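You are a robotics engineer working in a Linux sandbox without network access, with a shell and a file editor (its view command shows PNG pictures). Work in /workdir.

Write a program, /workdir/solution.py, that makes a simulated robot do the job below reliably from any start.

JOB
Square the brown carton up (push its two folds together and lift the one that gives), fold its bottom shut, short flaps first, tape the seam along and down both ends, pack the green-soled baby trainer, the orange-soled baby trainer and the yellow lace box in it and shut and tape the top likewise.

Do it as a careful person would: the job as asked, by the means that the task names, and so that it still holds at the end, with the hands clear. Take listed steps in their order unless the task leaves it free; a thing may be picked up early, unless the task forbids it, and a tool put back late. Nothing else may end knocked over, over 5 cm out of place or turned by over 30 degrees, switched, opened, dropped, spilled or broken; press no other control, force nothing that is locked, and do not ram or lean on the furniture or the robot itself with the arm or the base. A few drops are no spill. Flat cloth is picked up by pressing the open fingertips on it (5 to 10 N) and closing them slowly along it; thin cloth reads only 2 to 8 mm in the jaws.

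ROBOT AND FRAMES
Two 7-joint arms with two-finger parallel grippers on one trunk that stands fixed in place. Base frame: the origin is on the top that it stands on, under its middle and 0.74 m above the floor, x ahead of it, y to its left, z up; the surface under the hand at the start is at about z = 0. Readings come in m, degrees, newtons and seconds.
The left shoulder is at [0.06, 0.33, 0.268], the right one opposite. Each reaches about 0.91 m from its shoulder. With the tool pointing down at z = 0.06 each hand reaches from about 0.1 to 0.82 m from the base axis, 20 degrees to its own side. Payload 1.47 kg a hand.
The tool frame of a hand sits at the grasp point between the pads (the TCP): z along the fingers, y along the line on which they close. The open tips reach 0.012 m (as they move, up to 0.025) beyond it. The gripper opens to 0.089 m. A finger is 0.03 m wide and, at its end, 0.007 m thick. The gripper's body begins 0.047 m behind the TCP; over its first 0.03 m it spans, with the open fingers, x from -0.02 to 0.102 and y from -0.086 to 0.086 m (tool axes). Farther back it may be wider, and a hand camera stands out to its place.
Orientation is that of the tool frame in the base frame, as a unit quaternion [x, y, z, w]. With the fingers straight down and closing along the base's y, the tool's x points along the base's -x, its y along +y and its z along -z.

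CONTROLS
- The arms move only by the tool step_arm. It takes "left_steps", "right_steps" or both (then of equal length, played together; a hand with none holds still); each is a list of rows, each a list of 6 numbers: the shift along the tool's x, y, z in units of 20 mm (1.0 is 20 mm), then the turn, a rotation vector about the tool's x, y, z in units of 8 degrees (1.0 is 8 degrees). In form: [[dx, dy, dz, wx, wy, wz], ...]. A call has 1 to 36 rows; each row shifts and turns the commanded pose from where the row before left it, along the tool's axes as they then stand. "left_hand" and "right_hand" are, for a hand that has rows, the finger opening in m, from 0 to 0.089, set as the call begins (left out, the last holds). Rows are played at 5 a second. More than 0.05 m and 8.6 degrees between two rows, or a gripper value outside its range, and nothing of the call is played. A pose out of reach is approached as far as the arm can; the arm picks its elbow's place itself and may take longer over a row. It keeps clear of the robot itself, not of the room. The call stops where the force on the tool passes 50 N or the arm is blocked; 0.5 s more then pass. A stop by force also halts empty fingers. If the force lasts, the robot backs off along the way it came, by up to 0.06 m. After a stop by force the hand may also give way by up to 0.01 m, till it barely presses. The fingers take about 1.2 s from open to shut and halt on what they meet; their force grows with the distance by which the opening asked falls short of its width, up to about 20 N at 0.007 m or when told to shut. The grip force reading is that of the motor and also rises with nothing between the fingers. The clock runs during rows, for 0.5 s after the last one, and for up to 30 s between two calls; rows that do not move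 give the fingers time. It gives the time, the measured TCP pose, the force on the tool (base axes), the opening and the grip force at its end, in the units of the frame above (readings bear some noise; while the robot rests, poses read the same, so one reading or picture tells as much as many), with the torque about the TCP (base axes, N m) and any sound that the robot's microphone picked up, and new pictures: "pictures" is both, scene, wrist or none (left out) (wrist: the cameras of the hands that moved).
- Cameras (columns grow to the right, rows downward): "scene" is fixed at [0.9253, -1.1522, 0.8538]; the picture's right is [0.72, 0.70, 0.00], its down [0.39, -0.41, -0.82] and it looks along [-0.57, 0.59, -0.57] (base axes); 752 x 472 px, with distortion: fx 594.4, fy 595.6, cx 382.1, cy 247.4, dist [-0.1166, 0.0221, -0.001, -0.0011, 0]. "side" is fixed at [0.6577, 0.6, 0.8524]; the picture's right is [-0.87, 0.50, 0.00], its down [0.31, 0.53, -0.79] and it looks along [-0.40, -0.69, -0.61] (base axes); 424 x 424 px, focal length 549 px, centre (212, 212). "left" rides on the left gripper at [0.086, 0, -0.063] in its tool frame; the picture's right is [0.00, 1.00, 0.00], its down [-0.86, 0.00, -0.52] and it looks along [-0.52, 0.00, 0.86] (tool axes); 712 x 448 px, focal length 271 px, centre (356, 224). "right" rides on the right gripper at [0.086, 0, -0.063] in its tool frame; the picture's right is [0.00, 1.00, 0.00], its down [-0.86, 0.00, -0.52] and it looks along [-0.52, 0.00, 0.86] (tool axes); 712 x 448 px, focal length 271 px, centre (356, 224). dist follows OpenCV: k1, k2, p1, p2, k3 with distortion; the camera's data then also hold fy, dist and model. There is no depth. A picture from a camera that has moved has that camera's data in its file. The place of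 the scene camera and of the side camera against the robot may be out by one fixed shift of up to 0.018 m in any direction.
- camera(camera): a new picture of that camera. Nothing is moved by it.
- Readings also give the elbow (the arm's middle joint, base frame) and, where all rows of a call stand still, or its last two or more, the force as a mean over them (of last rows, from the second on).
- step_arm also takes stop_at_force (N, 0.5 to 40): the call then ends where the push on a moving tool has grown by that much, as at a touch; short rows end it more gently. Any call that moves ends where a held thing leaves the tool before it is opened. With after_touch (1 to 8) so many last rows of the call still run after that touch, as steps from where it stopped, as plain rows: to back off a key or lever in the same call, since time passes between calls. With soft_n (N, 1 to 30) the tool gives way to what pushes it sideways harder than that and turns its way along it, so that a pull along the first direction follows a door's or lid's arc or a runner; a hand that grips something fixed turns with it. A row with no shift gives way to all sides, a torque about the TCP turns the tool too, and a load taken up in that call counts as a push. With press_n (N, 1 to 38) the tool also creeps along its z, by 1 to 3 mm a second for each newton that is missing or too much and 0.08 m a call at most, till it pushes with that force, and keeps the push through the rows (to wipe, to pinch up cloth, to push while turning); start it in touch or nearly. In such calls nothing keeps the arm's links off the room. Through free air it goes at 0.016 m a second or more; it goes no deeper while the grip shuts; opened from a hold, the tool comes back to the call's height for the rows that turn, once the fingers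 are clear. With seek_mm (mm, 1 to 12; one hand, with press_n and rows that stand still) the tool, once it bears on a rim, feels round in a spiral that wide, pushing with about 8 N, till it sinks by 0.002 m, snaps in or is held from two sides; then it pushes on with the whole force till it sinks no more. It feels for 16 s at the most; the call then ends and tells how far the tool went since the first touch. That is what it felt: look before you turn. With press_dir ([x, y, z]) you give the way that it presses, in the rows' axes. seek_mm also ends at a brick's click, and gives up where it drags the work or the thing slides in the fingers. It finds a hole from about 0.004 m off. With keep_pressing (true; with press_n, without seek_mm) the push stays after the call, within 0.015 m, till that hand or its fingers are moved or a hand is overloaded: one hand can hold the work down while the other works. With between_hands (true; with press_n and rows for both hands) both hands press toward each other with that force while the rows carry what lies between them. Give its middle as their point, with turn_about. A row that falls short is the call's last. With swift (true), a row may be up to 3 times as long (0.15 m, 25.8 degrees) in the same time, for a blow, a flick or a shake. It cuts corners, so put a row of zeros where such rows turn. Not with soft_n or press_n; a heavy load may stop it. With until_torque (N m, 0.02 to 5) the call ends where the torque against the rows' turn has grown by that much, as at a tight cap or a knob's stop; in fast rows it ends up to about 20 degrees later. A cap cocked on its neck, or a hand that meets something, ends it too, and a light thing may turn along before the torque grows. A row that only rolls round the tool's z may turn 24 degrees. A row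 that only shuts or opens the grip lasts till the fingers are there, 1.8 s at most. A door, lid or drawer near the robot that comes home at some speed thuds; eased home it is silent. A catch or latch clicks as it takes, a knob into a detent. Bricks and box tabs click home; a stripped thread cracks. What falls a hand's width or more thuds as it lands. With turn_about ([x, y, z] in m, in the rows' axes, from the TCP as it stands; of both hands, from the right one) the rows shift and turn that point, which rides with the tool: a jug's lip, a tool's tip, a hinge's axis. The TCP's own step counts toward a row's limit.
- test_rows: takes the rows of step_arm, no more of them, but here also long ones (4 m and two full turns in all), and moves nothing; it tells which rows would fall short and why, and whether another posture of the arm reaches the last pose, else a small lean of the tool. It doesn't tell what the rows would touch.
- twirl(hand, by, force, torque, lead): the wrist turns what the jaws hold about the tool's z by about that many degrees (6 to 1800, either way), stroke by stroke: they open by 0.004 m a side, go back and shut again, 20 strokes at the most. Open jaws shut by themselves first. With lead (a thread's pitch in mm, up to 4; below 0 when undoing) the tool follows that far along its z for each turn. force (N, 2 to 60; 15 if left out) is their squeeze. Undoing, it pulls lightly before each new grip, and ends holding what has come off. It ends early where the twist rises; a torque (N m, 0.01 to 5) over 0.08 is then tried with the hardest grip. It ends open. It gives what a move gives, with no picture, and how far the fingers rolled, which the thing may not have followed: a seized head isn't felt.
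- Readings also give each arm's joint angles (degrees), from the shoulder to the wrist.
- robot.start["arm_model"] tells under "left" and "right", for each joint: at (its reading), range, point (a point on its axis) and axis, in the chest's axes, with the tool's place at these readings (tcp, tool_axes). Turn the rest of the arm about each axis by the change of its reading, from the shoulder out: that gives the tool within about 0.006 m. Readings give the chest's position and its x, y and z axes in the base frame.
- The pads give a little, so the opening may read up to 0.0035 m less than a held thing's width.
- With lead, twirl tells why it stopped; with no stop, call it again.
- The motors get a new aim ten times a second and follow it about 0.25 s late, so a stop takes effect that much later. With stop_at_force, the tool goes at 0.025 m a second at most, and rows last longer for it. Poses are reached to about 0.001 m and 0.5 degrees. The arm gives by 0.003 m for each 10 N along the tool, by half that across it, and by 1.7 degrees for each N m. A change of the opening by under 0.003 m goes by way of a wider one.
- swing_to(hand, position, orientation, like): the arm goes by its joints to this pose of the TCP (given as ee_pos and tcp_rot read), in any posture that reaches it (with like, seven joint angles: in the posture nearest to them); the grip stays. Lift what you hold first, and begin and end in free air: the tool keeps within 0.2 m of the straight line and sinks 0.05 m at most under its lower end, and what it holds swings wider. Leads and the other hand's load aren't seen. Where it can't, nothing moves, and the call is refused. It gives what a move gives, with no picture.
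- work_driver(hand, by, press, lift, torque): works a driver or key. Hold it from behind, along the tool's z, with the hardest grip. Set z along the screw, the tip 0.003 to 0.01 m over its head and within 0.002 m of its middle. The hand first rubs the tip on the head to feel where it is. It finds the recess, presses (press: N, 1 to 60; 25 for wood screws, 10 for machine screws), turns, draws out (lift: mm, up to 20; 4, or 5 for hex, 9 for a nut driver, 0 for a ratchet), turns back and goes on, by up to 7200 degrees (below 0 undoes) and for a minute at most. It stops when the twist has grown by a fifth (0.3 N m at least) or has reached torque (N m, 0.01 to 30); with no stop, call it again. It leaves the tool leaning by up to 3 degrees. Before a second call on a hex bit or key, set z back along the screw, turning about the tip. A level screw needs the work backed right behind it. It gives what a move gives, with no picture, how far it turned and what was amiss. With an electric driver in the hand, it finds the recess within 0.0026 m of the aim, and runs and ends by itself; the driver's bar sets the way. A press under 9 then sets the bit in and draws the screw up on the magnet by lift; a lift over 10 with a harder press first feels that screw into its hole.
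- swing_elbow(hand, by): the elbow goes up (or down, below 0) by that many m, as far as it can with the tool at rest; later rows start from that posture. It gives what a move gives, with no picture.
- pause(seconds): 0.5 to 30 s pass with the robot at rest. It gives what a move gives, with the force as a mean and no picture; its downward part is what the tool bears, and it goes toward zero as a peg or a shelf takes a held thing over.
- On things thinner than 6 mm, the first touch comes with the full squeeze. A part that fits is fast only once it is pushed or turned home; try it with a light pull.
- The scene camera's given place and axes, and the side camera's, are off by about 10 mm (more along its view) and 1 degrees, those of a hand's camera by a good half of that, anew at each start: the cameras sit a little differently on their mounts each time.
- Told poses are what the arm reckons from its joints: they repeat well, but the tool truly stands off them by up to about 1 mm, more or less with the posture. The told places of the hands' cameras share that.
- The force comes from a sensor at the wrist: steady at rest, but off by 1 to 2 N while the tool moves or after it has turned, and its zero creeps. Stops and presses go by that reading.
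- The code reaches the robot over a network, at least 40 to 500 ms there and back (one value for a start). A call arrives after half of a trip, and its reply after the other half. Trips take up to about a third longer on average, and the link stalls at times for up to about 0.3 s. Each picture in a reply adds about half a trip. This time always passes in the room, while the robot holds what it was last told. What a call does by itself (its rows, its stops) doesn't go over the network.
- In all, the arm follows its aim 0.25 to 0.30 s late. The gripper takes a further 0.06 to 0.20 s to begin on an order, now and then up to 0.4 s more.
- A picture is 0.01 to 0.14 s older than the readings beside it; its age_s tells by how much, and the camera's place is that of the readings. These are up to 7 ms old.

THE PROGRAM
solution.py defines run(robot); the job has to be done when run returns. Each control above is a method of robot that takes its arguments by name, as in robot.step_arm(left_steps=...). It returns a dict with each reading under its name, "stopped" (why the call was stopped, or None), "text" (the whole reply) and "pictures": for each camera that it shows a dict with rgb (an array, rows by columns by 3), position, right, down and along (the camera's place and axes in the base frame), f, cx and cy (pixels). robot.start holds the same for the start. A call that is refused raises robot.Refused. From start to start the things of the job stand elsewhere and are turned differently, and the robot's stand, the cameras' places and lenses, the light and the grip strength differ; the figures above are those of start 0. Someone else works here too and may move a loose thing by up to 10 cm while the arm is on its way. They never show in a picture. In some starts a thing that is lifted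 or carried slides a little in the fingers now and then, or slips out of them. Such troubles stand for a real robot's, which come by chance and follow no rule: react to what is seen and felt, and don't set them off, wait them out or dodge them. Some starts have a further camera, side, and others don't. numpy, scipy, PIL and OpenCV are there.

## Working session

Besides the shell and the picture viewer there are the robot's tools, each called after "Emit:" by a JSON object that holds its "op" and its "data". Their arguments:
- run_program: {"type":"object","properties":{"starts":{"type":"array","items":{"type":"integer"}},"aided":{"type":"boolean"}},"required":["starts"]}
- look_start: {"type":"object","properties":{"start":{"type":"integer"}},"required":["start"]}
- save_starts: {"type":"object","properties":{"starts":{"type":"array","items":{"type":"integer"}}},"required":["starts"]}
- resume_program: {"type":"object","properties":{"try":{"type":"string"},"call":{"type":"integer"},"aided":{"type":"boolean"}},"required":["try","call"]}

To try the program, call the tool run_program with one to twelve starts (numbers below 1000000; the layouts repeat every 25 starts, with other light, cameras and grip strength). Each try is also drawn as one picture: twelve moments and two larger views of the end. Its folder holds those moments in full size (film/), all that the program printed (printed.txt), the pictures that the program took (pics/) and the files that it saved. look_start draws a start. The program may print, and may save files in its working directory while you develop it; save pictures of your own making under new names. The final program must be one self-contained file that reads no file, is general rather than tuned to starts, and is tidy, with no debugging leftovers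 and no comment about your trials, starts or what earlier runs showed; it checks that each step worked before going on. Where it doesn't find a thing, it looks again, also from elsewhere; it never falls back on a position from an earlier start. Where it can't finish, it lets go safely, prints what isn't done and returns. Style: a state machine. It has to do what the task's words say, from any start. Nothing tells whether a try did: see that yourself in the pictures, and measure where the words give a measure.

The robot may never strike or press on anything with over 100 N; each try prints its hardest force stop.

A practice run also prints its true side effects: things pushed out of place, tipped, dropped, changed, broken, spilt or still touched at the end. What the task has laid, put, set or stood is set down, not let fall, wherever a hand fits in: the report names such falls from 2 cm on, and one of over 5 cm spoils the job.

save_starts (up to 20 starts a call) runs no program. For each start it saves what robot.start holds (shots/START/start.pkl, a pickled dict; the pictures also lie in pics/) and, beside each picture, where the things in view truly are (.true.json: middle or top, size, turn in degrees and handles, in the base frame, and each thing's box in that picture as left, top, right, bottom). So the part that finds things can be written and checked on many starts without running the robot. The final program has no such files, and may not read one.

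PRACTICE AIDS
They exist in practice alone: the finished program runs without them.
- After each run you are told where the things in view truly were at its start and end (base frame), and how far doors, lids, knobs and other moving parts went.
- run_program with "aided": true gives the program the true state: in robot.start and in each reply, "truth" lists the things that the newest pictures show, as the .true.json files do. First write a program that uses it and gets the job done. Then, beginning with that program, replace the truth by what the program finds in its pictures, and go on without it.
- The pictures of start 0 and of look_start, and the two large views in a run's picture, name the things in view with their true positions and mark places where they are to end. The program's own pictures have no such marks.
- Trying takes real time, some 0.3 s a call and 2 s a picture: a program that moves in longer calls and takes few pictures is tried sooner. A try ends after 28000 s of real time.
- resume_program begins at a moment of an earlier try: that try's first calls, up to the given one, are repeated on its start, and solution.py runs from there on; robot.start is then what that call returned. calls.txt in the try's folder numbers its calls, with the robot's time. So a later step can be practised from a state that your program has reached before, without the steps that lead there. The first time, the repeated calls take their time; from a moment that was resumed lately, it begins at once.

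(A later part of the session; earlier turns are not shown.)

View /workdir/tmp/m.png

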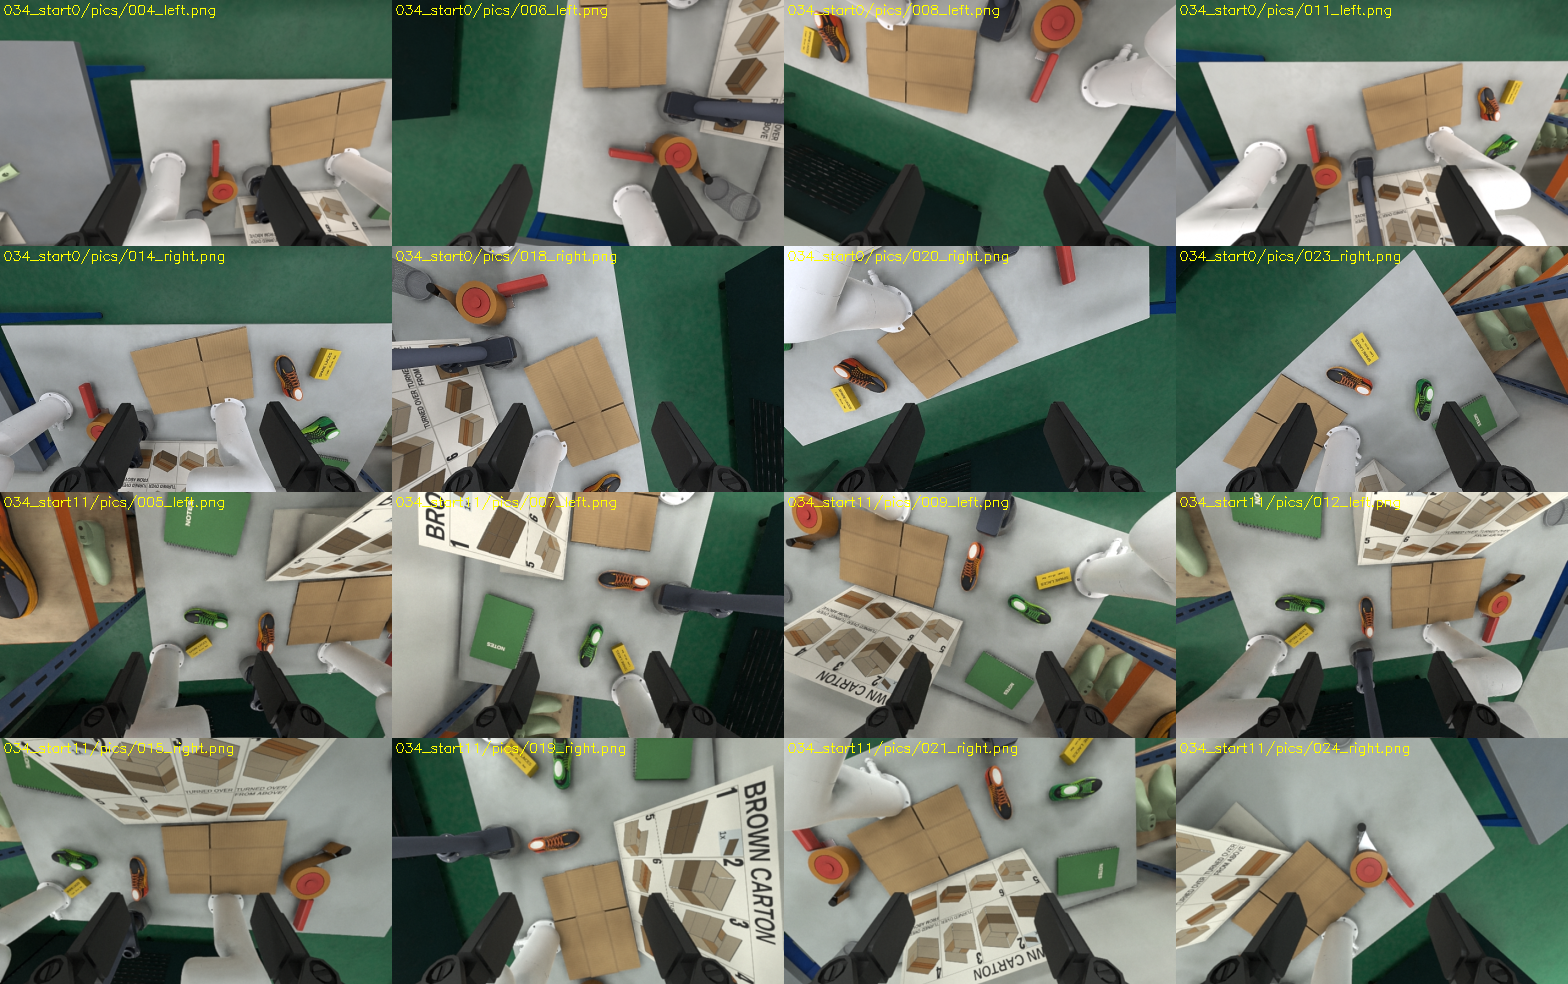

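```bash
cd /workdir && ls && ls src dev runs | head -150
```

```text
__pycache__
dev
last
lay.py
mk
mont.py
pics
runs
shots
solution.py
src
start0
tmp
vt.py
zoom.py
dev:
e1.py
e10.py
e11.py
e12.py
e13.py
e14.py
e15.py
e16.py
e17.py
e18.py
e2.py
e3.py
e4.py
e5.py
e6.py
e7.py
e8.py
e9.py
hook.py
s1.py
xlib.py

runs:
003_start9
004_start9
005_start9
006_start9
007_start9
008_start9
009_start9
010_start9
011_start9
012_start9
013_start9
014_start9
015_start9
016_start9
017_start9
018_start9
019_start9
020_start9
021_start9
022_start9
023_start9
024_start9
025_start9
026_start9
027_start9
028_start9
029_start9
030_start9
031_start9
032_start9
033_start9
034_start0
034_start11
034_start15

src:
a_geom.py
b_arm.py
```

```bash
cd /workdir && cat src/a_geom.py src/b_arm.py
```

```text
"""Squares up a flat carton, shuts and tapes its bottom, packs it, and shuts and tapes its top.

Lengths are in metres and angles in degrees; a pose is a 4 x 4 matrix in the base frame.
The job is the state machine in class Job; Eyes finds things, Rig moves the arms.
"""
import itertools

import cv2
import numpy as np
from numpy.linalg import inv, norm
from scipy.optimize import least_squares
from scipy.sparse.csgraph import dijkstra
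from scipy.spatial.transform import Rotation

LEFT, RIGHT = 'left', 'right'
HANDS = (LEFT, RIGHT)
SIDE = {LEFT: 1, RIGHT: -1}
OTHER = {LEFT: RIGHT, RIGHT: LEFT}
X, Y, Z = np.eye(3)
OPEN = 0.089


class Trouble(Exception):
    """A step did not come out as it should."""


# ---------------------------------------------------------------- geometry

def sin(angle):
    return np.sin(np.radians(angle))


def cos(angle):
    return np.cos(np.radians(angle))


def wrap(angle, period=360):
    return (angle + period / 2) % period - period / 2


def shift(*offset):
    T = np.eye(4)
    T[:3, 3] = np.ravel(offset)
    return T


def turn(axis, angle):
    T = np.eye(4)
    T[:3, :3] = Rotation.from_rotvec(np.radians(angle) * np.asarray(axis)).as_matrix()
    return T


def on_table(x, y, yaw=0.0):
    return shift(x, y, 0) @ turn(Z, yaw)


def yaw_of(T):
    return np.degrees(np.arctan2(T[1, 0], T[0, 0]))


def raised(T, height):
    return shift(0, 0, height) @ T


def apply(T, points):
    return np.asarray(points, float) @ T[:3, :3].T + T[:3, 3]


def down(heading):
    """The tool pointing down, with its camera toward the heading."""
    return turn(Z, heading) @ turn(X, 180)


def gap(a, b):
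    """Distance and angle between two poses."""
    cosine = (np.trace(a[:3, :3].T @ b[:3, :3]) - 1) / 2
    return norm(a[:3, 3] - b[:3, 3]), np.degrees(np.arccos(np.clip(cosine, -1, 1)))


def rotation_vector(T):
    return Rotation.from_matrix(T[:3, :3]).as_rotvec(degrees=True)


def blend(a, b, share):
    T = a @ turn(rotation_vector(inv(a) @ b), share)
    T[:3, 3] += share * (b[:3, 3] - a[:3, 3])
    return T


def fill_in(ways, step, angle):
    """Cuts each hand's list of poses into short steps that the hands take together."""
    paths = {hand: [way[0]] for hand, way in ways.items()}
    for i in range(1, max(map(len, ways.values()))):
        legs = {hand: (paths[hand][-1], way[min(i, len(way) - 1)]) for hand, way in ways.items()}
        count = max(1, int(np.ceil(max(np.max(np.divide(gap(*leg), (step, angle))) for leg in legs.values()))))
        for hand, leg in legs.items():
            paths[hand] += [blend(*leg, (k + 1) / count) for k in range(count)]
    return paths


class Block:
    """A box in a frame, given by its ranges along that frame's axes."""

    def __init__(self, frame, *ranges):
        self.frame = frame @ shift(np.mean(ranges, axis=1))
        self.back = inv(self.frame)
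        self.half = np.ptp(ranges, axis=1) / 2

    def distance(self, points):
        excess = np.abs(apply(self.back, points)) - self.half
        return norm(np.maximum(excess, 0), axis=-1) + np.minimum(excess.max(-1), 0)


# ---------------------------------------------------------------- the arms

def chain(link, radius, *points):
    """Balls (link, x, y, z, radius) that fill a tube through the points."""
    balls = []
        count = int(np.ceil(norm(np.subtract(a, b)) / (0.9 * radius)))
        balls += [(link, *p, radius) for p in np.linspace(a, b, count, endpoint=False)]
    return balls + [(link, *points[-1], radius)]


def spin(axis, radians):
    """Rotation matrices about one coordinate axis."""
    i, j = (axis + 1) % 3, (axis + 2) % 3
    R = np.zeros(np.shape(radians) + (3, 3))
    R[..., axis, axis] = 1
    R[..., i, i] = R[..., j, j] = np.cos(radians)
    R[..., j, i] = np.sin(radians)
    R[..., i, j] = -R[..., j, i]
    return R


class Arm:
    """Kinematics of one arm, and its shape as balls. Q is a stack of postures."""

    LIMITS = np.array([[-175, 175], [-116, 118], [-175, 175], [-3, 181], [-175, 175], [-95, 178], [-175, 175]])
    LINKS = np.array([[0, 0, 0], [0, 0, 0], [0, 0, 0], [0.0525, 0, 0.293], [-0.0775, 0, 0.3425],
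                      [0, 0, 0], [-0.076, 0, 0.2469]])
    SHAPE = np.array(
        chain(0, 0.052, (0, 0, -0.22), (0, 0, 0))
        + chain(2, 0.046, (0, 0.075, 0), (0, 0.072, 0.11), (0, 0, 0.15), (0, 0, 0.21))
        + chain(3, 0.046, (0.026, 0, 0.25), (0.0525, 0, 0.293))
        + chain(4, 0.043, (0, -0.065, 0), (-0.0775, -0.06, 0.07), (-0.0775, 0, 0.13), (-0.0775, 0, 0.23))
        + chain(5, 0.038, (0, 0.025, -0.088), (0, 0.05, -0.0625), (0, 0.05, 0))
        + chain(6, 0.042, (0, 0, 0), (-0.076, 0, 0.012), (-0.076, 0, 0.09))
        + [(7, 0, y, -0.115, 0.037) for y in (-0.015, 0.015)] + [(7, 0, y, -0.075, 0.032) for y in (-0.022, 0.022)]
        + [(7, -0.038, 0, -0.095, 0.024), (7, 0.088, 0, -0.072, 0.02), (7, 0.06, 0, -0.098, 0.015)])
    TOOL_FLIP = np.array([-1, -1, 1])

    def __init__(self, side):
        self.shoulder = np.array([0.06, 0.33 * side, 0.268])
        self.sense = np.array([-side, 1] * 3 + [-side], float)
        self.link = self.SHAPE[:, 0].astype(int)
        self.centres = self.SHAPE[:, 1:4] * [1, -side, 1]
        self.radii = self.SHAPE[:, 4]
        a, b = self.link[:, None], self.link[None]
        self.pairs = np.nonzero((a <= 2) & (b >= 5) | (a == 0) & (b >= 3) | (a == 4) & (b == 7)
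                                | (a == 2) & (b == 4) & (self.centres[None, :, 2] > 0.15))

    def frames(self, Q):
        """Axes and origins of the base, the six inner links and the tool."""
        Q = np.radians(np.atleast_2d(Q)) * self.sense
        R, P = [np.tile(np.eye(3), (len(Q), 1, 1))], [np.tile(self.shoulder, (len(Q), 1))]
        for i in range(7):
            P.append(P[-1] + R[-1] @ self.LINKS[i])
            R.append(R[-1] @ spin(1 if i % 2 else 2, Q[:, i]))
        R[-1] = R[-1] * self.TOOL_FLIP
        return np.stack(R, 1), np.stack(P, 1)

    def tool(self, q):
        R, P = self.frames(q)
        T = shift(P[0, 7])
        T[:3, :3] = R[0, 7]
        return T

    def balls(self, Q, extra):
        """Centres and radii of the arm's balls, followed by extra ones that ride on the tool."""
        R, P = self.frames(Q)
        link = np.r_[self.link, np.full(len(extra), 7)]
        centres = np.vstack([self.centres, extra[:, :3]])
        return P[:, link] + np.einsum('nkij,kj->nki', R[:, link], centres), np.r_[self.radii, extra[:, 3]]

    def spare_travel(self, Q):
        return np.minimum(Q - self.LIMITS[:, 0], self.LIMITS[:, 1] - Q).min(-1)

    def postures(self, T):
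        """All postures that put the tool at T, one for each branch and setting of the last joint."""
        rolls = np.arange(-170, 171, 5.0)
        q7 = np.radians(np.tile(rolls, 2)) * self.sense[6]
        R6 = (T[:3, :3] * self.TOOL_FLIP) @ spin(2, -q7)
        reach = T[:3, 3] - R6 @ self.LINKS[6] - self.shoulder
        upper, fore = self.LINKS[3], self.LINKS[4]
        with np.errstate(invalid='ignore'):
            bend = np.arccos(((reach ** 2).sum(1) - upper @ upper - fore @ fore) / (2 * norm(upper) * norm(fore)))
            q4 = np.arctan2(upper[0], upper[2]) - np.arctan2(fore[0], fore[2]) + bend
            in_forearm = spin(1, -q4) @ upper + fore
            in_wrist = np.einsum('nji,nj->ni', R6, reach)
            q5 = np.arcsin(-in_wrist[:, 1] / in_forearm[:, 0])
        q5[len(rolls):] = np.pi - q5[len(rolls):]
        q6 = np.arctan2(in_forearm[:, 0] * np.cos(q5), in_forearm[:, 2]) - np.arctan2(in_wrist[:, 0], in_wrist[:, 2])
        R3 = R6 @ spin(1, -q6) @ spin(2, -q5) @ spin(1, -q4)
        Q = np.column_stack([np.arctan2(R3[:, 1, 2], R3[:, 0, 2]), np.arccos(np.clip(R3[:, 2, 2], -1, 1)),
                             np.arctan2(R3[:, 2, 1], -R3[:, 2, 0]), q4, q5, q6, q7])
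        Q = np.vstack([Q, Q * [1, -1, 1, 1, 1, 1, 1] + [np.pi, 0, np.pi, 0, 0, 0, 0]])
        Q = wrap(np.degrees(Q) * self.sense)
        return Q[self.spare_travel(Q) > 0]

    def follow(self, Q, path):
        """The postures by which step_arm takes the tool along the path from each of Q, and the worst miss."""
        Q = np.atleast_2d(Q)
        track, miss = [], np.zeros(len(Q))
        for T in path:
            for gain in (0.5, 1, 1):
                R, P = self.frames(Q)
                axes = np.stack([R[:, i + 1, :, 1 if i % 2 else 2] * self.sense[i] for i in range(7)], 1)
                J = np.concatenate([np.cross(axes, P[:, 7:] - P[:, 1:]), 0.3 * axes], 2)
                E = T[:3, :3] @ R[:, 7].transpose(0, 2, 1)
                error = np.c_[T[:3, 3] - P[:, 7], 0.15 * (E[:, [2, 0, 1], [1, 2, 0]] - E[:, [1, 2, 0], [2, 0, 1]])]
                step = J @ np.linalg.solve(J.transpose(0, 2, 1) @ J + 1e-5 * np.eye(6), error[..., None])
                Q = Q + gain * np.degrees(step[..., 0])
            miss = np.maximum(miss, norm(error, axis=1))
            track.append(Q)
        return np.stack(track, 1), miss


def tip_length(width):
    """How far the fingertips reach beyond the TCP at an opening."""
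    return np.interp(width, [0, 0.03, 0.06, 0.075, OPEN], [0.0245, 0.024, 0.021, 0.017, 0.012])


def finger_balls(width):
    tip = tip_length(width)
    return np.array([(0, s * (width / 2 + out), tip - back, 0.014) for s in (-1, 1)
                     for out, back in ((0.003, 0.012), (0.008, 0.036), (0.018, 0.06), (0.028, 0.08))])


NO_BALLS = np.zeros((0, 4))
BASE = np.eye(4)
MAST = [Block(BASE, (-0.018, 0.018), (-0.018, 0.018), (0, 2)), Block(BASE, (-0.09, 0.07), (-0.035, 0.035), (0, 0.11))]
FENCE = [Block(BASE, (-2, 2), (-2, 2), (-1, 0)), Block(BASE, (0.61, 2), (-2, 2), (0, 2)),
         Block(BASE, (-2, -0.31), (-2, 2), (0, 2)), Block(BASE, (0.0, 2), (0.5, 2), (0, 2))]


class Rig:
    """Moves the arms, keeping them clear of each other and of the known obstacles."""

    def __init__(self, robot):
        self.robot = robot
        self.reply = robot.start
        self.arms = {hand: Arm(SIDE[hand]) for hand in HANDS}
        self.aim = {hand: self.pose(hand) for hand in HANDS}
        self.load = {hand: NO_BALLS for hand in HANDS}
        self.obstacles = {'mast': MAST, 'fence': FENCE}
        self.sounds = []

    # readings

    def pose(self, hand):
        T = shift(self.reply[hand + '_ee_pos'])
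        T[:3, :3] = Rotation.from_quat(self.reply[hand + '_tcp_rot']).as_matrix()
        return T

    def joints(self, hand):
        return np.array(self.reply[hand + '_joint angles'], float)

    def force(self, hand):
        return np.array(self.reply[hand + '_ft_force'], float)

    def width(self, hand):
        return self.reply[hand + '_width']

    # planning

    def balls(self, hand, Q):
        return self.arms[hand].balls(Q, np.vstack([finger_balls(self.width(hand)), self.load[hand]]))

    def clearance(self, hand, Q, partner, touching=None):
        """For each posture the arm's distance from itself, from the room and from the other arm.

        partner holds the other arm's posture (one, or one for each of Q) or is None. With
        touching, the obstacles it names do not count, nor do the fingers and their load.
        """
        arm = self.arms[hand]
        centres, radii = self.balls(hand, Q)
        i, j = arm.pairs
        own = (norm(centres[:, i] - centres[:, j], axis=2) - radii[i] - radii[j]).min(1)
        moving = slice(np.count_nonzero(arm.link == 0), len(radii) if touching is None else len(arm.link))
        blocks = [b for name, group in self.obstacles.items() if name not in (touching or ()) for b in group]
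        room = np.min([(b.distance(centres[:, moving]) - radii[moving]).min(1) for b in blocks], axis=0)
        trunk, held = slice(np.count_nonzero(arm.link <= 4)), slice(len(arm.link), None)
        room = np.minimum(room, ball_gap(centres[:, trunk], radii[trunk], centres[:, held], radii[held]))
        if partner is None:
            return own, room, np.ones(len(own))
        return own, room, ball_gap(centres, radii, *self.balls(OTHER[hand], partner))

    def rate(self, hand, path, touching=(), partner=None, starts=None):
        """Cost and joint track of the best posture from which to follow a path of short steps."""
        arm = self.arms[hand]
        starts = arm.postures(path[0]) if starts is None else starts
        if not len(starts):
            return np.inf, None
        Q, miss = arm.follow(starts, path)
        jump = np.abs(np.diff(Q, axis=1, prepend=Q[:, :1])).max((1, 2))
        cost = (shortfall(arm.spare_travel(Q).min(1), 25, 10) + (jump / 25) ** 2 + 1000 * (miss > 0.01)
                + ((Q[:, :, [2, 4]] / 200) ** 2).sum(2).mean(1)
                + ((Q[:, 0] - self.joints(hand)) ** 2).sum(1) / 300 ** 2)
        best = np.inf, None
        for k in np.argsort(cost):
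            if cost[k] >= best[0]:
                break
            own, room, mutual = (d.min() for d in self.clearance(hand, Q[k], partner, touching))
            total = cost[k] + shortfall(own, 0.07, 0.014) + shortfall(room, 0.03, 0.012) + shortfall(mutual, 0.06, 0.02)
            if total < best[0]:
                best = total, Q[k]
        return best

    def choose(self, hand, ways, touching=(), good=1.5):
        """The first of the ways that the arm follows with ease, or else the least awkward: (index, cost)."""
        costs = []
        for way in ways:
            costs.append(self.rate(hand, fill_in({hand: way}, 0.03, 8)[hand], touching)[0])
            if costs[-1] < good:
                break
        return int(np.argmin(costs)), min(costs)

    def route(self, hand, goal):
        """Postures through which the arm can swing to the goal, or None."""
        arm, start, partner = self.arms[hand], self.joints(hand), self.joints(OTHER[hand])
        ends = np.array([start, goal])
        at_ends = np.array(self.clearance(hand, ends, partner)) - 0.004
        steepest = max(arm.frames(ends)[0][:, 7, 2, 2].max() + 0.15, -0.7) if len(self.load[hand]) else 1.1

        def free(Q):
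            away = np.abs(Q[:, None] - ends).max(2)
            needed = np.minimum((at_ends[:, None] + 0.0004 * away).min(2), [[0.05], [0.03], [0.05]])
            return (np.array(self.clearance(hand, Q, partner)) > needed).all(0) & (arm.frames(Q)[0][:, 7, 2, 2] < steepest)

        def line(a, b):
            return np.linspace(a, b, int(np.abs(a - b).max() / 3) + 2)

        if at_ends[2, 1] < 0.01:
            return None
        random = np.random.default_rng(0)
        nodes, verdicts = ends, {}
        for spread in (0, 15, 25, 40, 60):
            if spread:
                Q = start + random.uniform(0, 1, (300, 1)) * (goal - start) + random.normal(0, spread, (300, 7))
                nodes = np.vstack([nodes, Q[(arm.spare_travel(Q) > 10) & free(Q)][:25]])
            lengths = norm((nodes[:, None] - nodes) * [1, 1, 1, 1, 0.6, 0.6, 0.3], axis=2) + 10
            while True:
                for edge in (edge for edge, clear in verdicts.items() if not clear):
                    lengths[edge] = lengths[edge[::-1]] = 0
                before = dijkstra(lengths, indices=1, return_predecessors=True)[1]
                if before[0] < 0:
                    break
                stops = [0]
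                while stops[-1] != 1:
                    stops.append(before[stops[-1]])
                for edge in zip(stops, stops[1:]):
                    if edge not in verdicts:
                        verdicts[edge] = free(line(*nodes[list(edge)])).all()
                    if not verdicts[edge]:
                        break
                else:
                    return nodes[stops[1:]]
        return None

    # motion

    def take_in(self, reply):
        self.reply = reply
        for line in reply['text'].splitlines():
            if line.startswith('heard:'):
                self.sounds += [word.strip() for word in line[6:].split(',')]

    def swing(self, hand, goal, T=None):
        """One straight move of the joints, in halves where the tool would stray far."""
        arm, start = self.arms[hand], self.joints(hand)
        T = arm.tool(goal) if T is None else T
        places = arm.frames(np.linspace(start, goal, 9))[1][:, 7]
        strays = (norm(places - np.linspace(places[0], places[-1], 9), axis=1).max() > 0.14
                  or places[:, 2].min() < places[[0, -1], 2].min() - 0.03)
        if not strays:
            try:
                self.take_in(self.robot.swing_to(hand=hand, position=T[:3, 3].tolist(), like=goal.tolist(),
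                                                 orientation=Rotation.from_matrix(T[:3, :3]).as_quat().tolist()))
            except self.robot.Refused:
                if np.abs(goal - start).max() < 15:
                    raise Trouble(f'the {hand} arm refuses a swing') from None
            else:
                self.aim[hand] = self.pose(hand) if self.reply['stopped'] else T
                if self.reply['stopped']:
                    raise Trouble(f'the {hand} arm was stopped on its way')
                return
        self.swing(hand, (start + goal) / 2)
        self.swing(hand, goal, T)

    def travel(self, hand, goal, T):
        stops = self.route(hand, goal)
        if stops is None:
            raise Trouble(f'the {hand} arm has no free way')
        for q in stops[:-1]:
            self.swing(hand, q)
        self.swing(hand, goal, T)

    def ready(self, ways, touching=(), alone=False):
        """Brings each hand to the start of its way, in a posture that suits all of the way.

        A single hand's way keeps clear of the other arm as it stands, unless alone is set.
        """
        paths, tracks = fill_in(ways, 0.025, 6), {}
        for hand, path in paths.items():
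            partner = tracks.get(OTHER[hand]) if len(ways) > 1 or alone else self.joints(OTHER[hand])
            cost, tracks[hand] = self.rate(hand, path, touching, partner)
            if cost > 25:
                raise Trouble(f'the {hand} arm cannot reach its work')
        for hand in sorted(ways, key=lambda h: -self.clearance(h, tracks[h][:1], self.joints(OTHER[h]))[2][0]):
            self.travel(hand, tracks[hand][0], ways[hand][0])

    def rest(self, hand):
        """Takes the hand up and out of the way, before its own shoulder."""
        T = shift(0.31, 0.34 * SIDE[hand], 0.36) @ down(0)
        if gap(self.aim[hand], T)[0] > 0.01:
            self.ready({hand: [T]})

    def move(self, ways, widths=None, step=0.025, angle=6.0, settle=0, **options):
        """Takes the hands through their poses together; returns whether they got to the end."""
        paths = fill_in({hand: [self.aim[hand], *way] for hand, way in ways.items()}, step, angle)
        paths = {hand: path + path[-1:] * settle for hand, path in paths.items()}
        options.update({hand + '_hand': float(width) for hand, width in (widths or {}).items()})
        for first in range(0, max(map(len, paths.values())) - 1, 36):
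            parts = {hand: path[first:first + 37] for hand, path in paths.items()}
            for hand, part in parts.items():
                steps = [inv(a) @ b for a, b in zip(part, part[1:])]
                options[hand + '_steps'] = [np.r_[T[:3, 3] / 0.02, rotation_vector(T) / 8].tolist() for T in steps]
            self.take_in(self.robot.step_arm(**options))
            cut_short = self.reply['stopped'] or 'out of reach' in self.reply['text']
            for hand, part in parts.items():
                self.aim[hand] = self.pose(hand) if cut_short else part[-1]
            if cut_short:
                return False
        return True

    def follow(self, ways, **options):
        """As move, for a motion that has to get to its end."""
        if not self.move(ways, **options):
            raise Trouble('a move of the ' + ' and '.join(ways) + ' hand was cut short')

    def grip(self, widths):
        self.move({hand: [self.aim[hand]] for hand in widths}, widths, settle=1)

    def touch(self, hand, T, force):
        """Moves slowly toward T; returns whether the hand met something."""
        self.move({hand: [T]}, step=0.002, stop_at_force=force)
        return bool(self.reply['stopped'])


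def ball_gap(centres_a, radii_a, centres_b, radii_b):
    """The least distance between two sets of balls, for each of a stack of such sets."""
    squares = ((centres_a ** 2).sum(2)[:, :, None] + (centres_b ** 2).sum(2)[:, None]
               - 2 * centres_a @ centres_b.transpose(0, 2, 1))
    return (np.sqrt(np.maximum(squares, 0)) - radii_a[:, None] - radii_b).min((1, 2))


def shortfall(value, wanted, scale):
    return (np.maximum(0, wanted - value) / scale) ** 2
```

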